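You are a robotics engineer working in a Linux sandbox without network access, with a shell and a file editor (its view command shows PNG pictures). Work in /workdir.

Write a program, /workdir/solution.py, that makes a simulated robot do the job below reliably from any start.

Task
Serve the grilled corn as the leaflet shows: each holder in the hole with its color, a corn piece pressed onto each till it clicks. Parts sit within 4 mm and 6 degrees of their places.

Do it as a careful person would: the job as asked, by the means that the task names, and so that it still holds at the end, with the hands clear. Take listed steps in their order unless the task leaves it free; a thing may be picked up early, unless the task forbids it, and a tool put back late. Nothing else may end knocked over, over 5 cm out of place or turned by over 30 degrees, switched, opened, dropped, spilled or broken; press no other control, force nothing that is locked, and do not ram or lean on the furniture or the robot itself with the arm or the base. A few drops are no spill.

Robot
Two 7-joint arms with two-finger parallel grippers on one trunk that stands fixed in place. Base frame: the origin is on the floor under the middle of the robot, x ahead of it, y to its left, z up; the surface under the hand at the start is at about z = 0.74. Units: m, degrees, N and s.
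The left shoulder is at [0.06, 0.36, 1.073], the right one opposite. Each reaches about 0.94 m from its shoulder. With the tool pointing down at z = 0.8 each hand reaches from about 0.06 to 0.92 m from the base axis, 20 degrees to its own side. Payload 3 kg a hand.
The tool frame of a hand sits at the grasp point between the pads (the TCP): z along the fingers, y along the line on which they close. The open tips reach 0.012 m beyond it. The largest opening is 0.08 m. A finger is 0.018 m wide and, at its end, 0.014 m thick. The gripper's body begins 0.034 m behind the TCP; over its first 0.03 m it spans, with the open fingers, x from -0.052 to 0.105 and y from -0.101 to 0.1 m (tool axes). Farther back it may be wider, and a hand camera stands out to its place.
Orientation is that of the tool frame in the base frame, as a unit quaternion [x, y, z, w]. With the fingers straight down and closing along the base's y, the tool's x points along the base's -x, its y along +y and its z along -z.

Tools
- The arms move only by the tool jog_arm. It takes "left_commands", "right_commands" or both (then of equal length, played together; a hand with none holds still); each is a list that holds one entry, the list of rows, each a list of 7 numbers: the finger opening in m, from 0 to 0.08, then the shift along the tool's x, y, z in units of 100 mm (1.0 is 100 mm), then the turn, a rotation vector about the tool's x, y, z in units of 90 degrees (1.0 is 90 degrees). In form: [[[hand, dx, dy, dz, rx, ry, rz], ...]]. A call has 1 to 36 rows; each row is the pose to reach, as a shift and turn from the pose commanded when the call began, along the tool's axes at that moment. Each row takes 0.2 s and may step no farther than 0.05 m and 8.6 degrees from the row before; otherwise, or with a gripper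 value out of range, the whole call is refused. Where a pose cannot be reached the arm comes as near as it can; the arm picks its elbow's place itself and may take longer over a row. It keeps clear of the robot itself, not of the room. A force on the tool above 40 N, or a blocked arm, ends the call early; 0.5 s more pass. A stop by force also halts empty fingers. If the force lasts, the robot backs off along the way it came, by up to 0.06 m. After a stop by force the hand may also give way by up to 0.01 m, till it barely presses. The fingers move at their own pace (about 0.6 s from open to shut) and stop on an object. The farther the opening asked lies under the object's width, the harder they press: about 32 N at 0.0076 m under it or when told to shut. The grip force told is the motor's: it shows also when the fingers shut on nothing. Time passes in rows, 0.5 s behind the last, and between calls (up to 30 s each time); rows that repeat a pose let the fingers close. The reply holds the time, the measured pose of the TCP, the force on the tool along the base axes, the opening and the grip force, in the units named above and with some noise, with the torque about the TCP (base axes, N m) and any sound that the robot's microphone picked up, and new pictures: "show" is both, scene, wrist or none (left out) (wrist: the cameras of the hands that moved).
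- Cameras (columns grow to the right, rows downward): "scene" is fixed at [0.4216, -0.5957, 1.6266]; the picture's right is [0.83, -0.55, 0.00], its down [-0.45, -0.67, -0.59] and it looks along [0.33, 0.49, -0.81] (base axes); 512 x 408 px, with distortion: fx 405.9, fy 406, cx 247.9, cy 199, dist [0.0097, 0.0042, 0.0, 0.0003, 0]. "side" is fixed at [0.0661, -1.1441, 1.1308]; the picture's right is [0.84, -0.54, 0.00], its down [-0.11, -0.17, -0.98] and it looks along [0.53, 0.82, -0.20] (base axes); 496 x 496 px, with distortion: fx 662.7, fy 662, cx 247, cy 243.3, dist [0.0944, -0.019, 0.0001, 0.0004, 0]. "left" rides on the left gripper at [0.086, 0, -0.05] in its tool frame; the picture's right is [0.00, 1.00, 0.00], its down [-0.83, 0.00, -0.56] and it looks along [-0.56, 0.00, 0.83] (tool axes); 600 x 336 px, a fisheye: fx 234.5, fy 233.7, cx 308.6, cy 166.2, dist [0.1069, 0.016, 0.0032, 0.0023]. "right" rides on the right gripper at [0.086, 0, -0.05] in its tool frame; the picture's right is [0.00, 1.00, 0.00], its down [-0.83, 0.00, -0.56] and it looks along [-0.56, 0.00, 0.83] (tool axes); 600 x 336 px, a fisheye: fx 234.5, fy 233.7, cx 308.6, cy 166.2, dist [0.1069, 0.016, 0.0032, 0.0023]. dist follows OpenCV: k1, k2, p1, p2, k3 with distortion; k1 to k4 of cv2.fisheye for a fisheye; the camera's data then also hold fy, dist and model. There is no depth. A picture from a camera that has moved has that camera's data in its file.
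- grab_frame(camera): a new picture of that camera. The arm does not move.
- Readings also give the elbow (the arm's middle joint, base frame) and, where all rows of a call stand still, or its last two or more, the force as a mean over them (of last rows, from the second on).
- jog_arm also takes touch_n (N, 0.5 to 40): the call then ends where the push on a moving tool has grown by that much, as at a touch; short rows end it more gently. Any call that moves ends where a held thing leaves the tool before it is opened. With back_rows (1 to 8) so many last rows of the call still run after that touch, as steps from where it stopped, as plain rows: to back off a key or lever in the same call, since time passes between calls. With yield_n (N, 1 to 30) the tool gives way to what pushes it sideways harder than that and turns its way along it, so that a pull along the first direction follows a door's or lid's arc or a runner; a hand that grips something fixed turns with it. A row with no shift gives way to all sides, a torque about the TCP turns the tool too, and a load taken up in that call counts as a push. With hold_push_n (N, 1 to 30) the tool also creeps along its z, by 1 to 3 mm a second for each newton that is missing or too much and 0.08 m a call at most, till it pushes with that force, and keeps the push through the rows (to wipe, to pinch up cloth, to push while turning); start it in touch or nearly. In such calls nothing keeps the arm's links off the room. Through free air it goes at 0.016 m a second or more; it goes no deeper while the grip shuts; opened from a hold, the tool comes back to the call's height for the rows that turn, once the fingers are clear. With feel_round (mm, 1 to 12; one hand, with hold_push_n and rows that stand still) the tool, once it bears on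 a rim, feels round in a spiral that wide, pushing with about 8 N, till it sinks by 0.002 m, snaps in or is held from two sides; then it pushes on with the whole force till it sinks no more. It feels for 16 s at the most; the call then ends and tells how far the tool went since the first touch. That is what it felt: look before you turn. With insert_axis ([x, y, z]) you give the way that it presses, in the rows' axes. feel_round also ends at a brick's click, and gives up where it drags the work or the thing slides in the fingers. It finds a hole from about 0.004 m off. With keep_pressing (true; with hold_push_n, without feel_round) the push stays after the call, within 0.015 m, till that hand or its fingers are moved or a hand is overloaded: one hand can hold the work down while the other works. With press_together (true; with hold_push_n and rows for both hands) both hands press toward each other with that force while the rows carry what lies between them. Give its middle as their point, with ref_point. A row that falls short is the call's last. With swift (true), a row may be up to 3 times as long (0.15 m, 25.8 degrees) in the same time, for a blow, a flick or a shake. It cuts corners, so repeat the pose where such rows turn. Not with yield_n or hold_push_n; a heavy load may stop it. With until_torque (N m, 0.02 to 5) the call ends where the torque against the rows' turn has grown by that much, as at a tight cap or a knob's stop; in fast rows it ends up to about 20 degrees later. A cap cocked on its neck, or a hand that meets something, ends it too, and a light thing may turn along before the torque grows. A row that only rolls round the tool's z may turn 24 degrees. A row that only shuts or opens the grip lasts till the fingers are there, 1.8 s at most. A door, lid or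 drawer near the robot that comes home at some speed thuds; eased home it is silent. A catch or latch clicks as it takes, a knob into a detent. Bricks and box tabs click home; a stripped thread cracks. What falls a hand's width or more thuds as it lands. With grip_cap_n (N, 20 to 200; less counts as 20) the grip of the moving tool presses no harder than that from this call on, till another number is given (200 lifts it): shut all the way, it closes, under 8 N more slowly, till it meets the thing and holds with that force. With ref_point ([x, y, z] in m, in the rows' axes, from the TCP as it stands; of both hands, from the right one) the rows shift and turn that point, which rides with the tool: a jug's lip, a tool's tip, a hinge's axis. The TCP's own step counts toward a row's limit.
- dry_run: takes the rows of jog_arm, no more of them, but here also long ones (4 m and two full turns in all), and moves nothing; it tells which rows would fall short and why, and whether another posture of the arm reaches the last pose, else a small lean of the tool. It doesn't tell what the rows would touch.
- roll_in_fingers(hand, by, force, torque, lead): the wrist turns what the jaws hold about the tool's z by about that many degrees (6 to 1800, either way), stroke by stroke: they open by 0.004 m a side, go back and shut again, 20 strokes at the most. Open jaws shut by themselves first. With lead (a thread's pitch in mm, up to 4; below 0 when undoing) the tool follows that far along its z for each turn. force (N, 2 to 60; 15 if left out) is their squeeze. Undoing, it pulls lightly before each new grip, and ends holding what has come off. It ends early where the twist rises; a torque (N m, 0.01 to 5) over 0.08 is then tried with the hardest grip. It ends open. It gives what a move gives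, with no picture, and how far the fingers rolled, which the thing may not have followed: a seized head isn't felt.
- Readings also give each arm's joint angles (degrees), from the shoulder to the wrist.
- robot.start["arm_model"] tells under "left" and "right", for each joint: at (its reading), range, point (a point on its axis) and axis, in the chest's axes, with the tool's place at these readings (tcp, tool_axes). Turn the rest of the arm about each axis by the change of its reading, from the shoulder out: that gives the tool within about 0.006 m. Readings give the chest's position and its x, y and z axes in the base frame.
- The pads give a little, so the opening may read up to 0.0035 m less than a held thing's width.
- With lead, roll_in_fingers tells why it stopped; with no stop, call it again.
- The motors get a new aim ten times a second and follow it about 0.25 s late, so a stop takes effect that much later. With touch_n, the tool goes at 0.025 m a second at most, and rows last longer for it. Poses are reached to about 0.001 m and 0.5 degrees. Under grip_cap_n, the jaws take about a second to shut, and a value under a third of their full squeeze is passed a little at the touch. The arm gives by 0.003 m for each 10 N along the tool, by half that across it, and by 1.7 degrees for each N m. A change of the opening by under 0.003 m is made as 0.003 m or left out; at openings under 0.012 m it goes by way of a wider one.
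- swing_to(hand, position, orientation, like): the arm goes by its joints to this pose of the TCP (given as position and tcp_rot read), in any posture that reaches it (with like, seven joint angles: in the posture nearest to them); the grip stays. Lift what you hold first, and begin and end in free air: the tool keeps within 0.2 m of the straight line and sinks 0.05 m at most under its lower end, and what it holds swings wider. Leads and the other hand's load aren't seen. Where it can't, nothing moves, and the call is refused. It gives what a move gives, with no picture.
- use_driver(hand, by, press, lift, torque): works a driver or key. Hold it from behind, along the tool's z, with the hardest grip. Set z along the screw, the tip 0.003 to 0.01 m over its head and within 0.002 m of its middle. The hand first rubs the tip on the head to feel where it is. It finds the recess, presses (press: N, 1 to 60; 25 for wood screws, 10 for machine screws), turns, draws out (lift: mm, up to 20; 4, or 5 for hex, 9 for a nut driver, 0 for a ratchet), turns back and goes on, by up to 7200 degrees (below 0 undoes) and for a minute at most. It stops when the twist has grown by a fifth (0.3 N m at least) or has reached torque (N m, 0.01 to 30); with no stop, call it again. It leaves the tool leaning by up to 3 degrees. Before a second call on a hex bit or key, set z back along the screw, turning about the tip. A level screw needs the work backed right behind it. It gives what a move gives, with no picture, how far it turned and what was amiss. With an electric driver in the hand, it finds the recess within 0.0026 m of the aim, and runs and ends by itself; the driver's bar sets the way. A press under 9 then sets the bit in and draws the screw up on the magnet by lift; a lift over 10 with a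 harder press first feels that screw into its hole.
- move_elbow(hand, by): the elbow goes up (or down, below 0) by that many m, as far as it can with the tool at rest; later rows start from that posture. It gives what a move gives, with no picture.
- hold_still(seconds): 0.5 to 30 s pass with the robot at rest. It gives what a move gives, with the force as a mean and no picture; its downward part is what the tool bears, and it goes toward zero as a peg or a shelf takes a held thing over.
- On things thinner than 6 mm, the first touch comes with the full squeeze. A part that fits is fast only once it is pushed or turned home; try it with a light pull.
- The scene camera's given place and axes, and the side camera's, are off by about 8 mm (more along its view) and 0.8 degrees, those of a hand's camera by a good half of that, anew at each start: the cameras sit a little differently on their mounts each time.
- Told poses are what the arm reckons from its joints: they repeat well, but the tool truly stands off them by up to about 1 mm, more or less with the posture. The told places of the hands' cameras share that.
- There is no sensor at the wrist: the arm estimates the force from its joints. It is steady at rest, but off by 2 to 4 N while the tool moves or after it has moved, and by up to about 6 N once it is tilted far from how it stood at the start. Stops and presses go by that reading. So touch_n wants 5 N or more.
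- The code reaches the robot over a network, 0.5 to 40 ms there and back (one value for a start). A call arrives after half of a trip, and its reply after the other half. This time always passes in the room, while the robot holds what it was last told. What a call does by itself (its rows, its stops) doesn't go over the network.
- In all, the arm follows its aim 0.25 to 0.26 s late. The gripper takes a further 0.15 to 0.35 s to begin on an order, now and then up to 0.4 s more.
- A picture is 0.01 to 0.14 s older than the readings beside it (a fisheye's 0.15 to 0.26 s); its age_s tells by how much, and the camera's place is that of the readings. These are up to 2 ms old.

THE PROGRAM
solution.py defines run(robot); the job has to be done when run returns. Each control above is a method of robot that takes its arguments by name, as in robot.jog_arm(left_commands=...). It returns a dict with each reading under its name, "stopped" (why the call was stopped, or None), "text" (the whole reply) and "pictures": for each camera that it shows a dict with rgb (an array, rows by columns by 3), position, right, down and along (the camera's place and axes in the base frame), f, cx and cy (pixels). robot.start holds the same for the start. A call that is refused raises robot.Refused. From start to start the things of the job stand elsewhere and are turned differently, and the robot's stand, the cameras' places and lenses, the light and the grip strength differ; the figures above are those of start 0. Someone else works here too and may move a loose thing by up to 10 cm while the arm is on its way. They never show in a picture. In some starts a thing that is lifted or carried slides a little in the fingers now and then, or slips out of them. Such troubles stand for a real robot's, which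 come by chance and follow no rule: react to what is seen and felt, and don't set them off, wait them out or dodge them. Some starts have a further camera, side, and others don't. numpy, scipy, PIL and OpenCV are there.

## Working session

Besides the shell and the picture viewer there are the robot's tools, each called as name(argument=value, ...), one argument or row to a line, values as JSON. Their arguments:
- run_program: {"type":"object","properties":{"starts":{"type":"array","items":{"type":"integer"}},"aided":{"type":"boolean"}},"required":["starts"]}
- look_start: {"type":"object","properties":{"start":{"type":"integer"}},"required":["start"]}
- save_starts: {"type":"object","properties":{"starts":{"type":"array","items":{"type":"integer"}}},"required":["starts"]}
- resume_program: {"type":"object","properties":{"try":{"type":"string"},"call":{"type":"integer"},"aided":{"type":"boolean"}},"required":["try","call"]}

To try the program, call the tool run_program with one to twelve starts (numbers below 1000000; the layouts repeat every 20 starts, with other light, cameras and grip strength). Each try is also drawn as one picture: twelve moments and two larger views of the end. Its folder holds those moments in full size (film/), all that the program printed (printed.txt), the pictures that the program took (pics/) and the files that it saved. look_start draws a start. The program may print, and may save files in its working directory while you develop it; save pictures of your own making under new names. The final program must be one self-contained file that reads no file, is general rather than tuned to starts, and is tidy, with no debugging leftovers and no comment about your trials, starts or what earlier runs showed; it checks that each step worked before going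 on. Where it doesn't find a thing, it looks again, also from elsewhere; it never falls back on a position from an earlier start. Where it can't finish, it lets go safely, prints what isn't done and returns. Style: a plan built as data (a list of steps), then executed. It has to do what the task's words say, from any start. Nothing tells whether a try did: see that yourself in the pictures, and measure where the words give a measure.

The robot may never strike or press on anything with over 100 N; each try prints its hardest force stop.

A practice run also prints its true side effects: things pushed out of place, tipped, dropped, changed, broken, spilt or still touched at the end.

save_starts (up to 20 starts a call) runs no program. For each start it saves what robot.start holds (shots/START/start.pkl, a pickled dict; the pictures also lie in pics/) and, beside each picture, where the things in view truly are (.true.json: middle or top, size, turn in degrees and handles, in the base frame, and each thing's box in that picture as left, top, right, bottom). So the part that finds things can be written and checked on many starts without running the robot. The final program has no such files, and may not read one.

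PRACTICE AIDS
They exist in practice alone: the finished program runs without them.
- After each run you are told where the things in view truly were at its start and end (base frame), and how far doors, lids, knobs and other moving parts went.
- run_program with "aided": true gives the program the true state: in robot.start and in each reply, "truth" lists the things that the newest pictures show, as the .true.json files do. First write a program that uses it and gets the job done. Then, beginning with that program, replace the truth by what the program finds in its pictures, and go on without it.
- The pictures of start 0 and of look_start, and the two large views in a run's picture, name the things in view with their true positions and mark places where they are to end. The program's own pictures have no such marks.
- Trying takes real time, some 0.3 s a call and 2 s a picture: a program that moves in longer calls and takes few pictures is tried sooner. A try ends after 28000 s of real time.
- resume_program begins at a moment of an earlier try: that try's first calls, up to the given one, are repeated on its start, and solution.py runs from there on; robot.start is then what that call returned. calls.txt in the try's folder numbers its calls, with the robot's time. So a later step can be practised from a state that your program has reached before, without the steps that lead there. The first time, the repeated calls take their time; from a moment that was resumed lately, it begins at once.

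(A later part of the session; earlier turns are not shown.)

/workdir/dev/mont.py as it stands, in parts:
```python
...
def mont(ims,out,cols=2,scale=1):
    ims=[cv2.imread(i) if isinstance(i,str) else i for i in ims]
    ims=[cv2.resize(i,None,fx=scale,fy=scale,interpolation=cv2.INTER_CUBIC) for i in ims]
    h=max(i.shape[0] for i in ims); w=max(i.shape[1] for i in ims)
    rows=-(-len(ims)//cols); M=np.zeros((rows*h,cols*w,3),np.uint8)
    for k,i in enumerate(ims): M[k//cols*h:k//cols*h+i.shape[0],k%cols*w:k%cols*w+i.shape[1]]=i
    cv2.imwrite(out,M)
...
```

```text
truly, at the start (base frame, m): corn stand middle [0.622, -0.022, 0.763], turned 106.0 degrees; red corn holder middle [0.607, 0.374, 0.801], turned -94.0 degrees; white corn holder middle [0.719, 0.246, 0.801], turned -94.0 degrees; blue corn holder middle [0.599, 0.255, 0.801], turned -94.0 degrees; green corn holder middle [0.727, 0.366, 0.801], turned -94.0 degrees; purple corn holder middle [0.663, 0.31, 0.801], turned -94.0 degrees; grilled corn piece middle [0.734, -0.274, 0.78], turned 90.0 degrees; grilled corn piece middle [0.734, -0.406, 0.78], turned 90.0 degrees; grilled corn piece middle [0.668, -0.34, 0.78], turned 90.0 degrees; grilled corn piece middle [0.602, -0.274, 0.78], turned 90.0 degrees; grilled corn piece middle [0.493, -0.335, 0.764], turned -100.0 degrees; brown prep tray middle [0.668, -0.34, 0.745], turned -90.0 degrees; black prep tray middle [0.663, 0.31, 0.752], turned -94.0 degrees
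truly, at the end (base frame, m): corn stand middle [0.622, -0.022, 0.763], turned 106.0 degrees; red corn holder middle [0.631, -0.144, 0.812], turned -94.0 degrees; white corn holder middle [0.663, -0.073, 0.812], turned -94.0 degrees; blue corn holder middle [0.598, -0.029, 0.812], turned -94.0 degrees; green corn holder middle [0.63, 0.043, 0.812], turned -94.0 degrees; purple corn holder middle [0.565, 0.087, 0.812], turned -95.0 degrees; grilled corn piece middle [0.631, -0.144, 0.865], turned 90.0 degrees; grilled corn piece middle [0.663, -0.073, 0.865], turned 90.0 degrees; grilled corn piece middle [0.63, 0.043, 0.865], turned 92.0 degrees; grilled corn piece middle [0.565, 0.087, 0.865], turned 90.0 degrees; grilled corn piece middle [0.493, -0.335, 0.764], turned -100.0 degrees; brown prep tray middle [0.668, -0.34, 0.745], turned -90.0 degrees; napkin middle [0.626, -0.634, 0.757], its own corners [[0.604, -0.635, 0.74], [0.558, -0.707, 0.741], [0.653, -0.636, 0.741], [0.661, -0.51, 0.743]], 23% lying open; black prep tray middle [0.663, 0.31, 0.752], turned -94.0 degrees; corn leaflet middle [0.908, -0.079, 0.873], turned -91.0 degrees
ins 0.8425 79.3 rel [  0.6   0.  -30.5] 0 0.0043 stopped in row 11 (left hand): the force on the tool changed by as much as was asked; the commanded pose now lies on the row's line, as far along as the tool got []
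purple end (array([0.565, 0.087, 0.812]), -94.0, 0)
corn red lift 92.8 rel [  0.2   0.7 -15.9] 0 0.0479 None []
corn red carry 94.3 rel [  0.1   0.  -15.8] 0 0.0479 None []
corn red hover 95.2 rel [  0.5   0.3 -15.9] 0 0.0479 None []
corn red touch 99.0 rel [  0.    0.4 -16.5] 0 0.0479 stopped in row 12 (right hand): the force on the tool changed by as much as was asked; the commanded pose now lies on the row's line, as far along as the tool got []
corn red push 0.8809 101.1 rel [  0.3   0.5 -15.9] 0 0.0479 None ['heard: snap']
corn white lift 112.5 rel [ 2.7 -0.3 -2.7] 0 0.0479 None []
corn white carry 114.8 rel [ 2.1 -0.3 -2.5] 0 0.0479 None []
corn white hover 115.7 rel [ 2.5  0.1 -2.6] 0 0.0479 None []
corn white touch 119.6 rel [ 2.5  0.3 -3.2] 0 0.0479 stopped in row 12 (right hand): the force on the tool changed by as much as was asked; the commanded pose now lies on the row's line, as far along as the tool got []
corn white push 0.8678 121.7 rel [ 2.   0.5 -2.8] 0 0.0479 None ['heard: snap']
corn blue lift 133.7 rel [   4.2  -11.3 -190.2] 0 0.0 stopped in row 5 (right hand): the held thing left the tool; the commanded pose is now the measured one []
corn blue carry 136.1 rel [  64.7  -43.8 -125.1] 0 0.0 None []
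corn blue hover 137.0 rel [ 65.4 -44.  -85.7] 0 0.0 None []
LOST
corn green lift 145.6 rel [ -1.1   0.3 -15.9] 0 0.0479 None []
corn green carry 148.1 rel [ -1.4   0.3 -16.2] 0 0.0479 None []
corn green hover 149.0 rel [ -0.5   0.1 -15.8] 0 0.0479 None []
corn green touch 152.8 rel [ -0.9   0.2 -16.2] 0 0.0479 stopped in row 12 (right hand): the force on the tool changed by as much as was asked; the commanded pose now lies on the row's line, as far along as the tool got []
corn green push 0.8810 154.9 rel [ -0.9   0.2 -16. ] 0 0.0479 None ['heard: snap']
corn purple lift 167.2 rel [ 2.2 -0.3 -2.7] 0 0.0479 None []
corn purple carry 169.7 rel [ 2.1  0.6 -2.2] 0 0.0479 None []
corn purple hover 170.6 rel [ 2.1  0.1 -2.4] 0 0.0479 None []
corn purple touch 174.5 rel [ 2.1 -0.5 -3.3] 0 0.0479 stopped in row 12 (right hand): the force on the tool changed by as much as was asked; the commanded pose now lies on the row's line, as far along as the tool got []
corn purple push 0.8674 176.6 rel [ 2.6  0.  -2.4] 0 0.0479 None ['heard: snap']

start 29: the program ran to its end; ended at 165 s after 114 calls; force stops 0; side effects: none; picture: runs/007_start29/film.png
truly, at the start (base frame, m): corn stand middle [0.649, -0.123, 0.763], turned -133.0 degrees; red corn holder middle [0.654, 0.255, 0.801], turned -83.0 degrees; white corn holder middle [0.788, 0.151, 0.801], turned -83.0 degrees; blue corn holder middle [0.669, 0.136, 0.801], turned -83.0 degrees; green corn holder middle [0.773, 0.27, 0.801], turned -83.0 degrees; purple corn holder middle [0.721, 0.203, 0.801], turned -83.0 degrees; grilled corn piece middle [0.758, -0.365, 0.78], turned 91.0 degrees; grilled corn piece middle [0.759, -0.497, 0.78], turned 91.0 degrees; grilled corn piece middle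 [0.693, -0.432, 0.78], turned 91.0 degrees; grilled corn piece middle [0.626, -0.367, 0.78], turned 91.0 degrees; grilled corn piece middle [0.623, -0.46, 0.768], turned -60.0 degrees
truly, at the end (base frame, m): corn stand middle [0.649, -0.123, 0.763], turned -133.0 degrees; red corn holder middle [0.654, 0.255, 0.801], turned -83.0 degrees; white corn holder middle [0.672, -0.063, 0.812], turned -83.0 degrees; blue corn holder middle [0.667, -0.14, 0.812], turned -83.0 degrees; green corn holder middle [0.59, -0.15, 0.812], turned -83.0 degrees; purple corn holder middle [0.585, -0.227, 0.812], turned -82.0 degrees; grilled corn piece middle [0.672, -0.063, 0.865], turned 91.0 degrees; grilled corn piece middle [0.667, -0.14, 0.865], turned 91.0 degrees; grilled corn piece middle [0.59, -0.15, 0.865], turned 90.0 degrees; grilled corn piece middle [0.585, -0.227, 0.865], turned 91.0 degrees; grilled corn piece middle [0.634, -0.448, 0.768], turned 31.0 degrees; brown prep tray middle [0.692, -0.433, 0.745], turned -89.0 degrees; black prep tray middle [0.721, 0.203, 0.752], turned -83.0 degrees
 row's line, as far along as the tool got []
green end (array([ 0.59 , -0.149,  0.812]), -83.0, 0)
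purple lift 60.5 rel [  1.1   0.8 -31.7] 0 0.0043 None []
purple carry 63.4 rel [  1.6   0.5 -31.9] 0 0.0043 None []
purple hover 64.5 rel [  1.8  -0.2 -31. ] 0 0.0043 None []
purple ins 0.8437 68.1 rel [  1.7   0.7 -31.7] 0 0.0043 stopped in row 11 (left hand): the force on the tool changed by as much as was asked; the commanded pose now lies on the row's line, as far along as the tool got []
purple end (array([ 0.585, -0.227,  0.812]), -83.0, 0)
corn white lift 85.7 rel [ -0.3   0.1 -16. ] 0 0.0478 None []
corn white carry 87.8 rel [ -0.1  -0.7 -15.8] 0 0.0478 None []
corn white hover 88.8 rel [  0.6  -0.6 -15.9] 0 0.0478 None []
corn white touch 92.6 rel [ -0.1  -0.1 -16.2] 0 0.0478 stopped in row 12 (right hand): the force on the tool changed by as much as was asked; the commanded pose now lies on the row's line, as far along as the tool got []
corn white push 0.8808 94.7 rel [  0.    0.1 -15.8] 0 0.0478 None ['heard: snap']
corn blue lift 107.5 rel [ 2.6 -0.6 -1.8] 0 0.0478 None []
corn blue carry 110.1 rel [ 2.6 -0.7 -2.4] 0 0.0478 None []
corn blue hover 111.0 rel [ 3.  -0.3 -1.8] 0 0.0478 None []
corn blue touch 115.2 rel [ 2.2  0.  -2.5] 0 0.0478 stopped in row 12 (right hand): the force on the tool changed by as much as was asked; the commanded pose now lies on the row's line, as far along as the tool got []
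corn blue push 0.8671 117.3 rel [ 2.1 -0.3 -2.1] 0 0.0478 None ['heard: snap']
corn green lift 131.1 rel [ 1.7 -0.4 -4.2] 0 0.0478 None []
corn green carry 133.2 rel [ 2.1  0.1 -3.5] 0 0.0478 None []
corn green hover 134.1 rel [ 2.1  0.  -4. ] 0 0.0478 None []
corn green touch 138.1 rel [ 1.7 -0.1 -3.6] 0 0.0478 stopped in row 12 (right hand): the force on the tool changed by as much as was asked; the commanded pose now lies on the row's line, as far along as the tool got []
corn green push 0.8689 140.3 rel [ 1.7 -0.6 -3.9] 0 0.0478 None ['heard: snap']
corn purple lift 152.1 rel [ -1.9  -0.3 -16.1] 1 0.0478 None []
corn purple carry 153.4 rel [ -1.7  -0.3 -16.8] 0 0.0478 None []
corn purple hover 154.3 rel [ -1.3  -0.2 -16.9] 1 0.0478 None []
corn purple touch 157.8 rel [ -1.8   0.3 -17. ] 0 0.0478 stopped in row 11 (right hand): the force on the tool changed by as much as was asked; the commanded pose now lies on the row's line, as far along as the tool got []
corn purple push 0.8815 159.9 rel [ -1.1  -0.3 -16.5] 0 0.0478 None ['heard: snap']

start 30: the program ran to its end; ended at 179 s after 130 calls; force stops 0; side effects: none; picture: runs/007_start30/film.png
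truly, at the start (base frame, m): corn stand middle [0.698, 0.021, 0.763], turned 98.0 degrees; red corn holder middle [0.603, 0.43, 0.801], turned -85.0 degrees; white corn holder middle [0.734, 0.321, 0.801], turned -85.0 degrees; blue corn holder middle [0.614, 0.31, 0.801], turned -85.0 degrees; green corn holder middle [0.723, 0.441, 0.801], turned -85.0 degrees; purple corn holder middle [0.669, 0.376, 0.801], turned -85.0 degrees; grilled corn piece middle [0.735, -0.245, 0.78], turned 87.0 degrees; grilled corn piece middle [0.728, -0.376, 0.78], turned 87.0 degrees; grilled corn piece middle [0.666, -0.307, 0.78], turned 87.0 degrees; grilled corn piece middle [0.603, -0.237, 0.78], turned 87.0 degrees; grilled corn piece middle [0.482, -0.233, 0.764], turned 139.0 degrees; black prep tray middle [0.669, 0.376, 0.752], turned -85.0 degrees; brown prep tray middle [0.666, -0.307, 0.745], turned -93.0 degrees
truly, at the end (base frame, m): corn stand middle [0.698, 0.021, 0.763], turned 98.0 degrees; red corn holder middle [0.689, -0.101, 0.812], turned -85.0 degrees; white corn holder middle [0.731, -0.035, 0.812], turned -84.0 degrees; blue corn holder middle [0.673, 0.018, 0.812], turned -85.0 degrees; green corn holder middle [0.715, 0.084, 0.812], turned -86.0 degrees; purple corn holder middle [0.656, 0.137, 0.812], turned -85.0 degrees; grilled corn piece middle [0.689, -0.101, 0.865], turned 87.0 degrees; grilled corn piece middle [0.731, -0.035, 0.865], turned 87.0 degrees; grilled corn piece middle [0.673, 0.018, 0.865], turned 87.0 degrees; grilled corn piece middle [0.715, 0.084, 0.865], turned 85.0 degrees; grilled corn piece middle [0.482, -0.233, 0.764], turned 139.0 degrees; brown prep tray middle [0.666, -0.307, 0.745], turned -93.0 degrees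; napkin middle [0.626, -0.584, 0.757], its own corners [[0.604, -0.585, 0.74], [0.559, -0.657, 0.741], [0.653, -0.586, 0.741], [0.661, -0.46, 0.743]], 23% lying open; black prep tray middle [0.668, 0.376, 0.752], turned -85.0 degrees
the commanded pose now lies on the row's line, as far along as the tool got []
corn red push 0.8818 106.2 rel [  0.7   0.2 -16.8] 1 0.0477 None ['heard: snap']
corn white lift 118.3 rel [ 1.   0.3 -2. ] 0 0.0477 None []
corn white carry 120.6 rel [ 0.2  0.8 -2.5] 0 0.0477 None []
corn white hover 121.5 rel [ 0.3  0.5 -2. ] 0 0.0477 None []
corn white touch 125.3 rel [ 1.1  0.7 -2.3] 0 0.0477 stopped in row 12 (right hand): the force on the tool changed by as much as was asked; the commanded pose now lies on the row's line, as far along as the tool got []
corn white push 0.8666 127.4 rel [ 0.3  0.1 -1.6] 0 0.0477 None ['heard: snap']
corn blue lift 139.6 rel [ 1.3  0.1 -2.8] 0 0.0477 None []
corn blue carry 141.9 rel [ 1.  -0.3 -3. ] 0 0.0477 None []
corn blue hover 142.8 rel [ 0.9  0.5 -2.3] 0 0.0477 None []
corn blue touch 146.7 rel [ 1.7  0.3 -2.9] 0 0.0477 stopped in row 12 (right hand): the force on the tool changed by as much as was asked; the commanded pose now lies on the row's line, as far along as the tool got []
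corn blue push 0.8672 148.8 rel [ 1.8 -0.3 -2.2] 0 0.0477 None ['heard: snap']
MOVED corn [(array([ 0.689, -0.101,  0.865]), 87.0, 0), (array([ 0.731, -0.035,  0.865]), 87.0, 0), (array([0.673, 0.017, 0.865]), 87.0, 0), (array([ 0.603, -0.237,  0.78 ]), 87.0, 0), (array([ 0.482, -0.233,  0.764]), 139.0, 90)] [(array([ 0.689, -0.101,  0.865]), 87.0, 0), (array([ 0.731, -0.035,  0.865]), 87.0, 0), (array([0.673, 0.017, 0.865]), 87.0, 0), (array([ 0.599, -0.259,  0.78 ]), 86.0, 0), (array([ 0.482, -0.233,  0.764]), 139.0, 90)]
MOVED corn [(array([ 0.689, -0.101,  0.865]), 87.0, 0), (array([ 0.731, -0.035,  0.865]), 87.0, 0), (array([0.673, 0.017, 0.865]), 87.0, 0), (array([ 0.603, -0.237,  0.78 ]), 87.0, 0), (array([ 0.482, -0.233,  0.764]), 139.0, 90)] [(array([ 0.689, -0.101,  0.865]), 87.0, 0), (array([ 0.731, -0.035,  0.865]), 87.0, 0), (array([0.673, 0.017, 0.865]), 87.0, 0), (array([ 0.594, -0.289,  0.78 ]), 85.0, 0), (array([ 0.482, -0.233,  0.764]), 139.0, 90)]
corn green lift 162.8 rel [ 0.5 -0.1 -4.3] 0 0.0477 None []
corn green carry 165.5 rel [ 0.4  0.5 -3.5] 0 0.0477 None []
corn green hover 166.4 rel [ 0.9  0.  -3.3] 0 0.0477 None []
corn green touch 170.4 rel [ 1.2 -0.3 -4.3] 0 0.0477 stopped in row 12 (right hand): the force on the tool changed by as much as was asked; the commanded pose now lies on the row's line, as far along as the tool got []
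corn green push 0.8689 172.5 rel [ 0.9  0.2 -3.9] 0 0.0477 None ['heard: snap']

start 31: the program ran to its end; ended at 178 s after 126 calls; force stops 0; side effects: none; picture: runs/007_start31/film.png
truly, at the start (base frame, m): corn stand middle [0.65, -0.009, 0.763], turned 16.0 degrees; red corn holder middle [0.646, 0.337, 0.801], turned -93.0 degrees; white corn holder middle [0.76, 0.212, 0.801], turned -93.0 degrees; blue corn holder middle [0.64, 0.217, 0.801], turned -93.0 degrees; green corn holder middle [0.765, 0.332, 0.801], turned -93.0 degrees; purple corn holder middle [0.703, 0.274, 0.801], turned -93.0 degrees; grilled corn piece middle [0.793, -0.274, 0.78], turned 88.0 degrees; grilled corn piece middle [0.79, -0.405, 0.78], turned 88.0 degrees; grilled corn piece middle [0.725, -0.338, 0.78], turned 88.0 degrees; grilled corn piece middle [0.661, -0.27, 0.78], turned 88.0 degrees; grilled corn piece middle [0.489, -0.387, 0.764], turned 95.0 degrees; black prep tray middle [0.703, 0.274, 0.752], turned -93.0 degrees; brown prep tray middle [0.725, -0.338, 0.745], turned -92.0 degrees
truly, at the end (base frame, m): corn stand middle [0.65, -0.009, 0.763], turned 16.0 degrees; red corn holder middle [0.528, -0.018, 0.812], turned -93.0 degrees; white corn holder middle [0.599, -0.049, 0.812], turned -93.0 degrees; blue corn holder middle [0.643, 0.015, 0.812], turned -93.0 degrees; green corn holder middle [0.715, -0.016, 0.812], turned -94.0 degrees; purple corn holder middle [0.758, 0.048, 0.812], turned -93.0 degrees; grilled corn piece middle [0.528, -0.018, 0.865], turned 88.0 degrees; grilled corn piece middle [0.599, -0.049, 0.865], turned 88.0 degrees; grilled corn piece middle [0.643, 0.015, 0.865], turned 88.0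 degrees; grilled corn piece middle [0.715, -0.016, 0.865], turned 89.0 degrees; grilled corn piece middle [0.489, -0.387, 0.764], turned 95.0 degrees; brown prep tray middle [0.725, -0.338, 0.745], turned -92.0 degrees; napkin middle [0.676, -0.634, 0.757], its own corners [[0.654, -0.635, 0.74], [0.609, -0.707, 0.741], [0.703, -0.636, 0.741], [0.711, -0.51, 0.743]], 23% lying open; black prep tray middle [0.702, 0.275, 0.752], turned -92.0 degrees
[]
green ins 0.8433 63.3 rel [  0.3   0.4 -31.3] 0 0.0043 stopped in row 11 (left hand): the force on the tool changed by as much as was asked; the commanded pose now lies on the row's line, as far along as the tool got []
green end (array([ 0.714, -0.016,  0.812]), -93.0, 0)
purple lift 72.0 rel [  0.7   0.  -31. ] 0 0.0043 None []
purple carry 73.8 rel [  0.6  -0.1 -31.5] 0 0.0043 None []
purple hover 74.7 rel [  1.    0.4 -31.7] 0 0.0043 None []
purple ins 0.8436 78.1 rel [  0.9  -0.1 -31.6] 0 0.0043 stopped in row 11 (left hand): the force on the tool changed by as much as was asked; the commanded pose now lies on the row's line, as far along as the tool got []
purple end (array([0.758, 0.048, 0.812]), -93.0, 0)
corn red lift 95.1 rel [  1.    0.6 -16.9] 0 0.0478 None []
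corn red carry 97.7 rel [  0.5   0.2 -16.5] 0 0.0478 None []
corn red hover 98.6 rel [  0.7   0.5 -16.6] 0 0.0478 None []
corn red touch 102.3 rel [  0.8   0.4 -17.3] 0 0.0478 stopped in row 12 (right hand): the force on the tool changed by as much as was asked; the commanded pose now lies on the row's line, as far along as the tool got []
corn red push 0.8815 104.5 rel [  0.9   0.6 -16.5] 0 0.0478 None ['heard: snap']
corn white lift 116.7 rel [ 1.8  1.  -4.3] 0 0.0478 None []
corn white carry 119.4 rel [ 1.4  0.3 -3.4] 0 0.0478 None []
corn white hover 120.3 rel [ 1.   0.5 -3.9] 0 0.0478 None []
corn white touch 123.9 rel [ 1.4  0.  -3.9] 0 0.0478 None []
corn white push 0.8686 126.0 rel [ 0.9  0.5 -3.6] 0 0.0478 None ['heard: snap']
corn blue lift 139.6 rel [ 3.4  0.2 -4. ] 0 0.0478 None []
corn blue carry 142.1 rel [ 3.4  0.1 -3.8] 0 0.0478 None []
corn blue hover 143.1 rel [ 3.2  0.2 -3.7] 0 0.0478 None []
corn blue touch 146.9 rel [ 3.6  0.2 -3.4] 0 0.0478 stopped in row 12 (right hand): the force on the tool changed by as much as was asked; the commanded pose now lies on the row's line, as far along as the tool got []
corn blue push 0.8687 149.0 rel [ 3.7  1.  -3.7] 0 0.0478 None ['heard: snap']
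corn green lift 161.4 rel [ 3.2  0.8 -4.5] 0 0.0478 None []
corn green carry 164.1 rel [ 3.1  0.3 -4.3] 0 0.0478 None []
corn green hover 165.8 rel [ 3.   1.  -4.5] 0 0.0478 None []
corn green touch 169.4 rel [ 3.2  0.5 -4.2] 0 0.0478 stopped in row 12 (right hand): the force on the tool changed by as much as was asked; the commanded pose now lies on the row's line, as far along as the tool got []
corn green push 0.8692 171.6 rel [ 3.6  0.5 -4.2] 1 0.0478 None ['heard: snap']
far purple

start 32: the program ran to its end; ended at 178 s after 131 calls; force stops 0; side effects: none; picture: runs/007_start32/film.png
truly, at the start (base frame, m): corn stand middle [0.611, -0.024, 0.763], turned 161.0 degrees; red corn holder middle [0.621, 0.314, 0.801], turned -93.0 degrees; white corn holder middle [0.734, 0.187, 0.801], turned -93.0 degrees; blue corn holder middle [0.614, 0.194, 0.801], turned -93.0 degrees; green corn holder middle [0.741, 0.307, 0.801], turned -93.0 degrees; purple corn holder middle [0.678, 0.25, 0.801], turned -93.0 degrees; grilled corn piece middle [0.728, -0.319, 0.78], turned 89.0 degrees; grilled corn piece middle [0.725, -0.451, 0.78], turned 89.0 degrees; grilled corn piece middle [0.66, -0.383, 0.78], turned 89.0 degrees; grilled corn piece middle [0.596, -0.315, 0.78], turned 89.0 degrees; grilled corn piece middle [0.476, -0.399, 0.764], turned -173.0 degrees; brown prep tray middle [0.66, -0.383, 0.745], turned -91.0 degrees; black prep tray middle [0.678, 0.25, 0.752], turned -93.0 degrees; napkin middle [0.626, -0.684, 0.757], its own corners [[0.604, -0.685, 0.74], [0.559, -0.757, 0.741], [0.653, -0.686, 0.741], [0.661, -0.56, 0.743]], 23% lying open; corn leaflet middle [0.91, -0.094, 0.873], turned -90.0 degrees
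truly, at the end (base frame, m): corn stand middle [0.611, -0.024, 0.763], turned 161.0 degrees; red corn holder middle [0.716, -0.087, 0.812], turned -94.0 degrees; white corn holder middle [0.676, -0.02, 0.812], turned -99.0 degrees; blue corn holder middle [0.603, -0.047, 0.812], turned -93.0 degrees; green corn holder middle [0.563, 0.02, 0.812], turned -94.0 degrees; purple corn holder middle [0.489, -0.008, 0.812], turned -93.0 degrees; grilled corn piece middle [0.676, -0.02, 0.865], turned 84.0 degrees; grilled corn piece middle [0.603, -0.047, 0.865], turned 89.0 degrees; grilled corn piece middle [0.563, 0.02, 0.865], turned 88.0 degrees; grilled corn piece middle [0.598, -0.311, 0.78], turned 81.0 degrees; grilled corn piece middle [0.476, -0.399, 0.764], turned -173.0 degrees; brown prep tray middle [0.66, -0.383, 0.745], turned -91.0 degrees; black prep tray middle [0.678, 0.251, 0.752], turned -93.0 degrees; napkin middle [0.626, -0.684, 0.757], its own corners [[0.604, -0.685, 0.74], [0.559, -0.757, 0.741], [0.653, -0.686, 0.741], [0.661, -0.56, 0.743]], 23% lying open; corn leaflet middle [0.91, -0.094, 0.873], turned -90.0 degrees
 -94.0, 0)
purple lift 69.9 rel [  1.8   0.3 -31.4] 0 0.0043 None []
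purple carry 72.2 rel [  1.6   0.4 -31.3] 0 0.0043 None []
purple hover 73.3 rel [  1.5  -0.3 -31.6] 0 0.0043 None []
purple ins 0.8433 76.8 rel [  1.6   0.7 -31.3] 0 0.0043 stopped in row 11 (left hand): the force on the tool changed by as much as was asked; the commanded pose now lies on the row's line, as far along as the tool got []
purple end (array([ 0.489, -0.008,  0.812]), -93.0, 0)
corn red lift 93.3 rel [   1.1   14.7 -203.6] 0 0.0101 stopped in row 5 (right hand): the held thing left the tool; the commanded pose is now the measured one []
corn red carry 95.0 rel [  11.5 -217.1 -210.6] 0 0.0 None []
corn red hover 95.9 rel [  11.9 -217.3 -170.8] 0 0.0 None []
LOST
corn white lift 104.6 rel [  0.1  -0.7 -15.6] 0 0.0475 None []
corn white carry 106.7 rel [  0.   -0.5 -16.7] 0 0.0475 None []
corn white hover 107.6 rel [  0.3  -0.1 -16.6] 0 0.0475 None []
corn white touch 111.4 rel [ -0.2  -0.6 -16.5] 0 0.0475 stopped in row 12 (right hand): the force on the tool changed by as much as was asked; the commanded pose now lies on the row's line, as far along as the tool got []
corn white push 0.8809 113.5 rel [  0.1   0.  -15.9] 0 0.0475 None ['heard: snap']
corn blue lift 125.7 rel [ 1.   0.  -2.7] 0 0.0475 None []
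corn blue carry 128.4 rel [ 1.2 -0.2 -2.6] 0 0.0475 None []
corn blue hover 129.3 rel [ 1.2 -0.8 -2.6] 0 0.0475 None []
corn blue touch 133.1 rel [ 0.9 -0.2 -2.9] 0 0.0475 stopped in row 12 (right hand): the force on the tool changed by as much as was asked; the commanded pose now lies on the row's line, as far along as the tool got []
corn blue push 0.8673 135.2 rel [ 1.3 -0.7 -2.3] 0 0.0475 None ['heard: snap']
corn green lift 149.0 rel [ 2.8  0.1 -4.4] 1 0.0475 None []
corn green carry 151.7 rel [ 3.3  0.2 -4.7] 0 0.0475 None []
corn green hover 152.6 rel [ 3.6 -0.6 -4.2] 0 0.0475 None []
corn green touch 156.6 rel [ 3.   0.3 -4.9] 1 0.0475 stopped in row 12 (right hand): the force on the tool changed by as much as was asked; the commanded pose now lies on the row's line, as far along as the tool got []
corn green push 0.8691 158.7 rel [ 2.4  0.4 -4.1] 0 0.0475 None ['heard: snap']
corn purple lift 171.2 rel [   4.1    4.7 -144.3] 0 0.0 stopped in row 4 (right hand): the held thing left the tool; the commanded pose is now the measured one []
corn purple carry 173.6 rel [  73.8   28.3 -124.6] 0 0.0 None []
corn purple hover 174.5 rel [ 73.6  28.2 -84.5] 0 0.0 None []
LOST

start 34: the program ran to its end; ended at 154 s after 109 calls; force stops 0; side effects: none; picture: runs/007_start34/film.png
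truly, at the start (base frame, m): corn stand middle [0.626, -0.023, 0.763], turned -26.0 degrees; red corn holder middle [0.575, 0.363, 0.801], turned -68.0 degrees; white corn holder middle [0.731, 0.296, 0.801], turned -68.0 degrees; blue corn holder middle [0.62, 0.252, 0.801], turned -68.0 degrees; green corn holder middle [0.687, 0.408, 0.801], turned -68.0 degrees; purple corn holder middle [0.653, 0.33, 0.801], turned -68.0 degrees; grilled corn piece middle [0.738, -0.253, 0.78], turned 92.0 degrees; grilled corn piece middle [0.742, -0.384, 0.78], turned 92.0 degrees; grilled corn piece middle [0.674, -0.321, 0.78], turned 92.0 degrees; grilled corn piece middle [0.606, -0.257, 0.78], turned 92.0 degrees; grilled corn piece middle [0.45, -0.393, 0.764], turned -108.0 degrees; black prep tray middle [0.653, 0.33, 0.752], turned -68.0 degrees; brown prep tray middle [0.674, -0.321, 0.745], turned -88.0 degrees
truly, at the end (base frame, m): corn stand middle [0.626, -0.023, 0.763], turned -26.0 degrees; red corn holder middle [0.529, 0.051, 0.812], turned -68.0 degrees; white corn holder middle [0.561, -0.019, 0.812], turned -68.0 degrees; blue corn holder middle [0.637, -0.001, 0.812], turned -68.0 degrees; green corn holder middle [0.669, -0.071, 0.812], turned -68.0 degrees; purple corn holder middle [0.653, 0.33, 0.801], turned -68.0 degrees; grilled corn piece middle [0.561, -0.019, 0.865], turned 92.0 degrees; grilled corn piece middle [0.637, 0.0, 0.865], turned 92.0 degrees; grilled corn piece middle [0.669, -0.071, 0.865], turned 92.0 degrees; grilled corn piece middle [0.606, -0.257, 0.78], turned 92.0 degrees; grilled corn piece middle [0.45, -0.393, 0.764], turned -108.0 degrees; brown prep tray middle [0.674, -0.321, 0.745], turned -88.0 degrees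; black prep tray middle [0.653, 0.33, 0.752], turned -68.0 degrees; napkin middle [0.626, -0.634, 0.757], its own corners [[0.604, -0.635, 0.74], [0.559, -0.707, 0.741], [0.653, -0.636, 0.741], [0.661, -0.51, 0.743]], 23% lying open
0.8] 0 0.0043 None []
blue carry 42.1 rel [ -0.7   0.1 -31. ] 0 0.0043 None []
blue hover 43.0 rel [ -0.9  -0.1 -31.1] 0 0.0043 None []
blue ins 0.8431 46.5 rel [ -1.   -0.5 -31.1] 0 0.0043 stopped in row 11 (left hand): the force on the tool changed by as much as was asked; the commanded pose now lies on the row's line, as far along as the tool got []
blue end (array([0.637, 0.   , 0.812]), -68.0, 0)
green lift 55.9 rel [  0.8  -0.7 -30.6] 0 0.0043 None []
green carry 59.0 rel [  0.5  -0.3 -30.6] 0 0.0043 None []
green hover 59.9 rel [  0.3  -0.8 -31.1] 0 0.0043 None []
green ins 0.8431 63.6 rel [ -0.1   0.1 -31.1] 0 0.0043 stopped in row 11 (left hand): the force on the tool changed by as much as was asked; the commanded pose now lies on the row's line, as far along as the tool got []
green end (array([ 0.669, -0.071,  0.812]), -68.0, 0)
far purple
corn red lift 79.1 rel [ -65.1   14.8 -209.8] 0 0.0 None []
corn red carry 81.7 rel [  78.8 -309.6 -209.5] 0 0.0 None []
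corn red hover 82.6 rel [  78.2 -309.5 -169.7] 0 0.0 None []
LOST
corn white lift 93.3 rel [  1.1  -0.3 -14.5] 0 0.0475 None []
corn white carry 95.4 rel [  1.9   0.1 -15. ] 1 0.0475 None []
corn white hover 96.3 rel [  1.8  -0.5 -15. ] 0 0.0475 None []
corn white touch 100.2 rel [  1.8  -0.5 -14.7] 0 0.0475 stopped in row 12 (right hand): the force on the tool changed by as much as was asked; the commanded pose now lies on the row's line, as far along as the tool got []
corn white push 0.8799 102.4 rel [  1.1  -0.3 -14.9] 0 0.0475 None ['heard: snap']
corn blue lift 116.6 rel [ 2.7 -0.6 -3.8] 0 0.0475 None []
corn blue carry 119.2 rel [ 2.5 -0.5 -3.3] 0 0.0475 None []
corn blue hover 120.9 rel [ 2.6  0.  -3.5] 0 0.0475 None []
corn blue touch 124.8 rel [ 2.4 -0.3 -3.9] 0 0.0475 stopped in row 12 (right hand): the force on the tool changed by as much as was asked; the commanded pose now lies on the row's line, as far along as the tool got []
corn blue push 0.8684 127.0 rel [ 2.5 -0.5 -3.4] 0 0.0475 None ['heard: snap']
corn green lift 139.0 rel [ 3.3 -0.3 -4. ] 0 0.0475 None []
corn green carry 140.9 rel [ 3.4 -0.8 -4.4] 0 0.0475 None []
corn green hover 141.8 rel [ 3.1 -0.7 -4.7] 0 0.0475 None []
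corn green touch 145.8 rel [ 2.7 -0.4 -5. ] 0 0.0475 stopped in row 12 (right hand): the force on the tool changed by as much as was asked; the commanded pose now lies on the row's line, as far along as the tool got []
corn green push 0.8694 147.9 rel [ 3.2 -0.1 -4.4] 1 0.0475 None ['heard: snap']

start 35: the program ran to its end; ended at 205 s after 128 calls; force stops 0; side effects: none; picture: runs/007_start35/film.png
truly, at the start (base frame, m): corn stand middle [0.657, 0.0, 0.763], turned 62.0 degrees; red corn holder middle [0.587, 0.36, 0.801], turned -82.0 degrees; white corn holder middle [0.722, 0.257, 0.801], turned -82.0 degrees; blue corn holder middle [0.603, 0.241, 0.801], turned -82.0 degrees; green corn holder middle [0.706, 0.376, 0.801], turned -82.0 degrees; purple corn holder middle [0.655, 0.309, 0.801], turned -82.0 degrees; grilled corn piece middle [0.731, -0.263, 0.78], turned 87.0 degrees; grilled corn piece middle [0.725, -0.394, 0.78], turned 87.0 degrees; grilled corn piece middle [0.662, -0.325, 0.78], turned 87.0 degrees; grilled corn piece middle [0.599, -0.256, 0.78], turned 87.0 degrees; grilled corn piece middle [0.573, -0.366, 0.768], turned -99.0 degrees; black prep tray middle [0.655, 0.309, 0.752], turned -82.0 degrees; brown prep tray middle [0.662, -0.325, 0.745], turned -93.0 degrees
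truly, at the end (base frame, m): corn stand middle [0.656, 0.0, 0.763], turned 62.0 degrees; red corn holder middle [0.578, -0.094, 0.812], turned -82.0 degrees; white corn holder middle [0.65, -0.064, 0.812], turned -82.0 degrees; blue corn holder middle [0.634, 0.012, 0.812], turned -82.0 degrees; green corn holder middle [0.707, 0.041, 0.812], turned -73.0 degrees; purple corn holder middle [0.69, 0.117, 0.812], turned -81.0 degrees; grilled corn piece middle [0.578, -0.094, 0.865], turned 87.0 degrees; grilled corn piece middle [0.65, -0.064, 0.865], turned 87.0 degrees; grilled corn piece middle [0.634, 0.012, 0.865], turned 87.0 degrees; grilled corn piece middle [0.707, 0.041, 0.865], turned 87.0 degrees; grilled corn piece middle [0.581, -0.368, 0.768], turned -10.0 degrees; brown prep tray middle [0.662, -0.325, 0.745], turned -93.0 degrees; napkin middle [0.626, -0.634, 0.757], its own corners [[0.604, -0.635, 0.74], [0.559, -0.707, 0.741], [0.653, -0.636, 0.741], [0.661, -0.51, 0.743]], 23% lying open; black prep tray middle [0.652, 0.305, 0.752], turned -82.0 degrees
purple carry 93.2 rel [  1.2  -0.2 -30.1] 2 0.0045 None []
purple hover 94.2 rel [  2.   -0.3 -29.5] 2 0.0045 None []
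purple ins 0.8741 96.2 rel [  1.5  -0.3 -30.1] 2 0.0045 stopped in row 4 (left hand): the force on the tool changed by as much as was asked; the commanded pose now lies on the row's line, as far along as the tool got []
purple feel 0.8419 111.8 rel [  1.9  -0.6 -29.9] 2 0.0045 stopped in row 3 (left hand): it sank and bears again, or is held from two sides; the commanded pose is now the measured one []
purple end (array([0.69 , 0.117, 0.812]), -81.0, 0)
corn red lift 125.3 rel [  0.8  -0.6 -15.9] 0 0.0477 None []
corn red carry 127.0 rel [  1.1   0.1 -16.1] 0 0.0477 None []
corn red hover 127.9 rel [  0.9   0.3 -15.7] 0 0.0477 None []
corn red touch 131.8 rel [  1.3  -0.6 -16.5] 0 0.0477 stopped in row 12 (right hand): the force on the tool changed by as much as was asked; the commanded pose now lies on the row's line, as far along as the tool got []
corn red push 0.8808 133.9 rel [  0.4   0.4 -15.8] 0 0.0477 None ['heard: snap']
corn white lift 145.3 rel [ 1.2 -0.6 -5.5] 0 0.0479 None []
corn white carry 147.7 rel [ 2.  -0.6 -5.7] 0 0.0479 None []
corn white hover 148.6 rel [ 2.2 -0.3 -5.8] 0 0.0479 None []
corn white touch 152.5 rel [ 2.1 -0.6 -5.9] 0 0.0479 stopped in row 12 (right hand): the force on the tool changed by as much as was asked; the commanded pose now lies on the row's line, as far along as the tool got []
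corn white push 0.8702 154.6 rel [ 1.7 -0.2 -5.2] 0 0.0479 None ['heard: snap']
corn blue lift 166.8 rel [ 2.4 -0.2 -3.8] 0 0.0477 None []
corn blue carry 169.9 rel [ 3.1  0.1 -3.3] 0 0.0477 None []
corn blue hover 171.6 rel [ 2.6  0.1 -3.7] 0 0.0477 None []
corn blue touch 175.6 rel [ 2.6  0.1 -3.6] 0 0.0477 stopped in row 12 (right hand): the force on the tool changed by as much as was asked; the commanded pose now lies on the row's line, as far along as the tool got []
corn blue push 0.8682 177.7 rel [ 2.6  0.1 -3.2] 0 0.0479 None ['heard: snap']
corn green lift 190.0 rel [ 3.   0.  -5.4] 0 0.0477 None []
corn green carry 192.1 rel [ 2.9  0.1 -5.1] 0 0.0477 None []
corn green hover 193.0 rel [ 2.7 -0.8 -5.3] 0 0.0477 None []
corn green touch 197.0 rel [ 3.4 -0.7 -4.7] 0 0.0477 stopped in row 12 (right hand): the force on the tool changed by as much as was asked; the commanded pose now lies on the row's line, as far along as the tool got []
corn green push 0.8701 199.1 rel [ 2.4  0.2 -5.1] 0 0.0477 None ['heard: snap']
```

```bash
cd /workdir; for s in 21 22 23 26 27 28 29 30 31 32 34 35; do echo "== $s"; grep -E "MOVED|LOST|left the tool" runs/007_start$s/printed.txt | grep -v "MOVED corn" | cut -c1-200; done; echo; grep -E "^(red|white|blue|green|purple) (lift|hover|ins|feel)" runs/007_start35/printed.txt | cut -c1-70;  grep -E "^(red|white|blue|green|purple) (lift|hover|ins|feel)" runs/007_start26/printed.txt | cut -c1-70; python3 - <<'E'
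import json,glob
for s in (21,22,26,27,29,34,35):
    pass
E
grep -c . runs/007_start26/calls.txt; grep -iE "stop|force" runs/007_start26/calls.txt | head
```

```text
== 21
== 22
== 23
== 26
LOST
== 27
== 28
corn blue lift 133.7 rel [   4.2  -11.3 -190.2] 0 0.0 stopped in row 5 (right hand): the held thing left the tool; the commanded pose is now the measured one []
LOST
== 29
== 30
== 31
== 32
corn red lift 93.3 rel [   1.1   14.7 -203.6] 0 0.0101 stopped in row 5 (right hand): the held thing left the tool; the commanded pose is now the measured one []
LOST
corn purple lift 171.2 rel [   4.1    4.7 -144.3] 0 0.0 stopped in row 4 (right hand): the held thing left the tool; the commanded pose is now the measured one []
LOST
== 34
LOST
== 35
MOVED lift black prep tray (array([0.655, 0.308, 0.752]), -82.0, 0) [0.652 0.305 0.752] -82.0 0

red lift 8.7 rel [ -0.8   0.3 -31.3] 0 0.0045 None []
red hover 12.6 rel [ -0.5   0.6 -30.6] 0 0.0045 None []
red ins 0.8427 16.0 rel [ -0.9  -0.1 -30.7] 0 0.0045 stopped in row 11
white lift 25.4 rel [  0.3  -0.3 -31.8] 0 0.0045 None []
white hover 29.1 rel [  0.7  -0.4 -31.6] 0 0.0045 None []
white ins 0.8435 32.6 rel [  0.1  -0.3 -31.5] 0 0.0045 stopped in row 
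blue lift 41.3 rel [  0.9  -0.2 -31.7] 0 0.0045 None []
blue hover 44.7 rel [  0.9  -0.3 -31.8] 0 0.0045 None []
blue ins 0.8441 48.3 rel [  1.1   0.3 -32.1] 0 0.0045 stopped in row 1
green lift 58.2 rel [  0.8  -0.5 -30. ] 0 0.0045 None []
green hover 61.4 rel [  1.2  -0.6 -30.3] 0 0.0045 None []
green ins 0.8739 63.5 rel [  0.5  -0.3 -29.9] 0 0.0045 stopped in row 
green feel 0.8415 82.6 rel [ -0.3   0.9 -29.5] 2 0.0044 None []
purple lift 91.7 rel [  1.7  -0.2 -30. ] 2 0.0045 None []
purple hover 94.2 rel [  2.   -0.3 -29.5] 2 0.0045 None []
purple ins 0.8741 96.2 rel [  1.5  -0.3 -30.1] 2 0.0045 stopped in row
purple feel 0.8419 111.8 rel [  1.9  -0.6 -29.9] 2 0.0045 stopped in r
red lift 9.2 rel [  0.1  -0.2 -30.2] 0 0.0044 None []
red hover 13.0 rel [  0.1  -0.2 -30.2] 0 0.0044 None []
red ins 0.8426 16.6 rel [ -0.2   0.  -30.6] 0 0.0044 stopped in row 11
white lift 25.6 rel [  0.3  -0.4 -31.6] 0 0.0044 None []
white hover 28.7 rel [  0.6   0.3 -31.4] 0 0.0044 None []
white ins 0.8431 32.2 rel [  0.   -0.2 -31.1] 0 0.0044 stopped in row 
blue lift 41.0 rel [  1.2   0.4 -30.9] 0 0.0044 None []
blue hover 43.6 rel [  1.2   0.4 -31.3] 0 0.0044 None []
blue ins 0.8430 47.3 rel [  0.7   0.5 -31. ] 0 0.0044 stopped in row 1
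green lift 56.3 rel [  0.3   0.3 -32.1] 0 0.0044 None []
green hover 59.3 rel [  0.6   0.6 -32.5] 0 0.0044 None []
green ins 0.8440 62.9 rel [  0.6  -0.6 -32. ] 1 0.0044 stopped in row 
purple lift 71.5 rel [  0.5   0.2 -32.4] 0 0.0044 None []
purple hover 73.9 rel [  0.4   0.9 -33. ] 0 0.0044 None []
purple ins 0.8446 77.4 rel [  0.2  -0.6 -32.6] 1 0.0044 stopped in row
136
```

View /workdir/runs/007_start26/film.png

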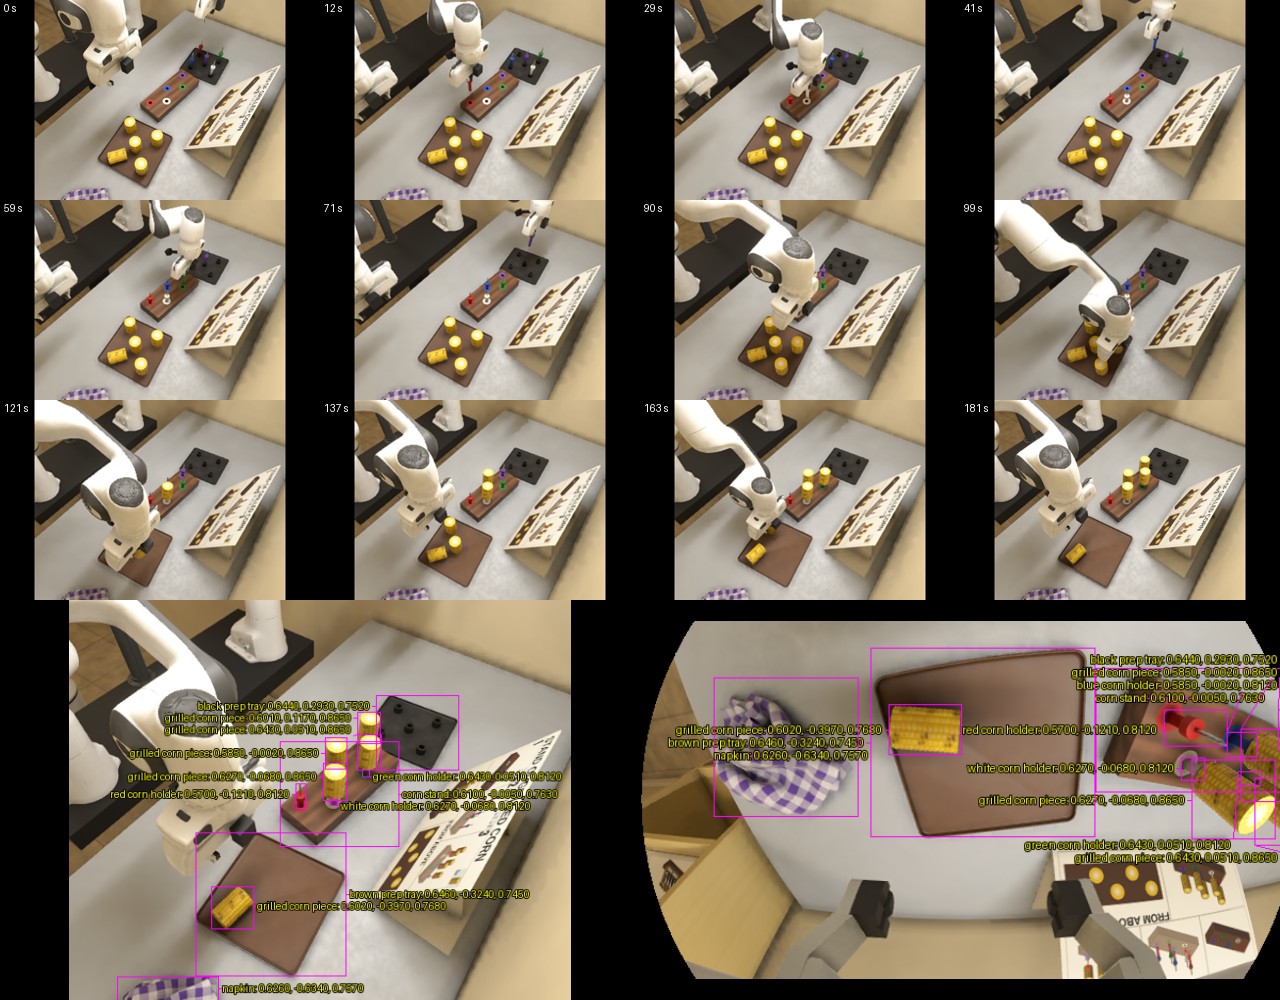

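```bash
cd /workdir; cat > dev/m4.py <<'E'
import sys; sys.path.insert(0,'dev')
from cam import *; from mont import mont
import glob
np.set_printoptions(suppress=True,precision=2,linewidth=200)
o=[]
for s in (21,22,23,26,27,28,29,30,31,32,34,35):
    L=sorted(glob.glob(f'runs/007_start{s}/pics/*left.png')); R=sorted(glob.glob(f'runs/007_start{s}/pics/*right.png'))
    row=[]
    for F in (L,R):
        w=[]
        for f in F:
            im=cv2.imread(f)[...,::-1].reshape(-1,3).astype(float); mx=im.max(1); sat=(mx-im.min(1))/(mx+1)
            m=np.median(im[(sat<.22)&(mx>100)],0); w.append([m[0]/m[1],m[2]/m[1],m[1]/255])
        w=np.array(w); row.append((w.mean(0),w.std(0)))
    print(s,*row[0],*row[1])
    o+= [L[5],R[-3]]
mont(o,'view/a.png',4,.75)
E
python3 dev/m4.py
```

```text
21 [0.99 1.05 0.59] [0.   0.01 0.02] [0.99 1.   0.64] [0.02 0.02 0.05]
22 [0.97 0.99 0.56] [0.   0.01 0.02] [0.98 0.96 0.55] [0.01 0.01 0.02]
23 [0.97 0.95 0.52] [0.   0.01 0.03] [1.05 0.92 0.63] [0.01 0.01 0.02]
26 [1.07 0.93 0.69] [0.   0.01 0.02] [1.03 0.95 0.8 ] [0.   0.   0.03]
27 [1.   0.94 0.58] [0.   0.   0.02] [0.99 0.96 0.68] [0.01 0.02 0.04]
28 [1.02 0.95 0.57] [0.01 0.01 0.02] [1.04 0.96 0.61] [0.01 0.01 0.03]
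29 [1.05 0.94 0.74] [0.   0.01 0.05] [1.07 0.92 0.7 ] [0.01 0.01 0.02]
30 [1.   1.02 0.52] [0.01 0.01 0.02] [1.04 0.98 0.54] [0.01 0.01 0.04]
31 [0.99 1.01 0.54] [0.01 0.01 0.02] [1.01 0.97 0.57] [0.01 0.01 0.03]
32 [1.   0.95 0.61] [0.   0.01 0.03] [1.03 0.95 0.54] [0.01 0.01 0.01]
34 [1.01 0.98 0.55] [0.01 0.01 0.03] [1.03 0.94 0.53] [0.01 0.01 0.03]
35 [0.99 0.98 0.5 ] [0.   0.01 0.02] [1.03 0.96 0.58] [0.01 0.   0.04]
```

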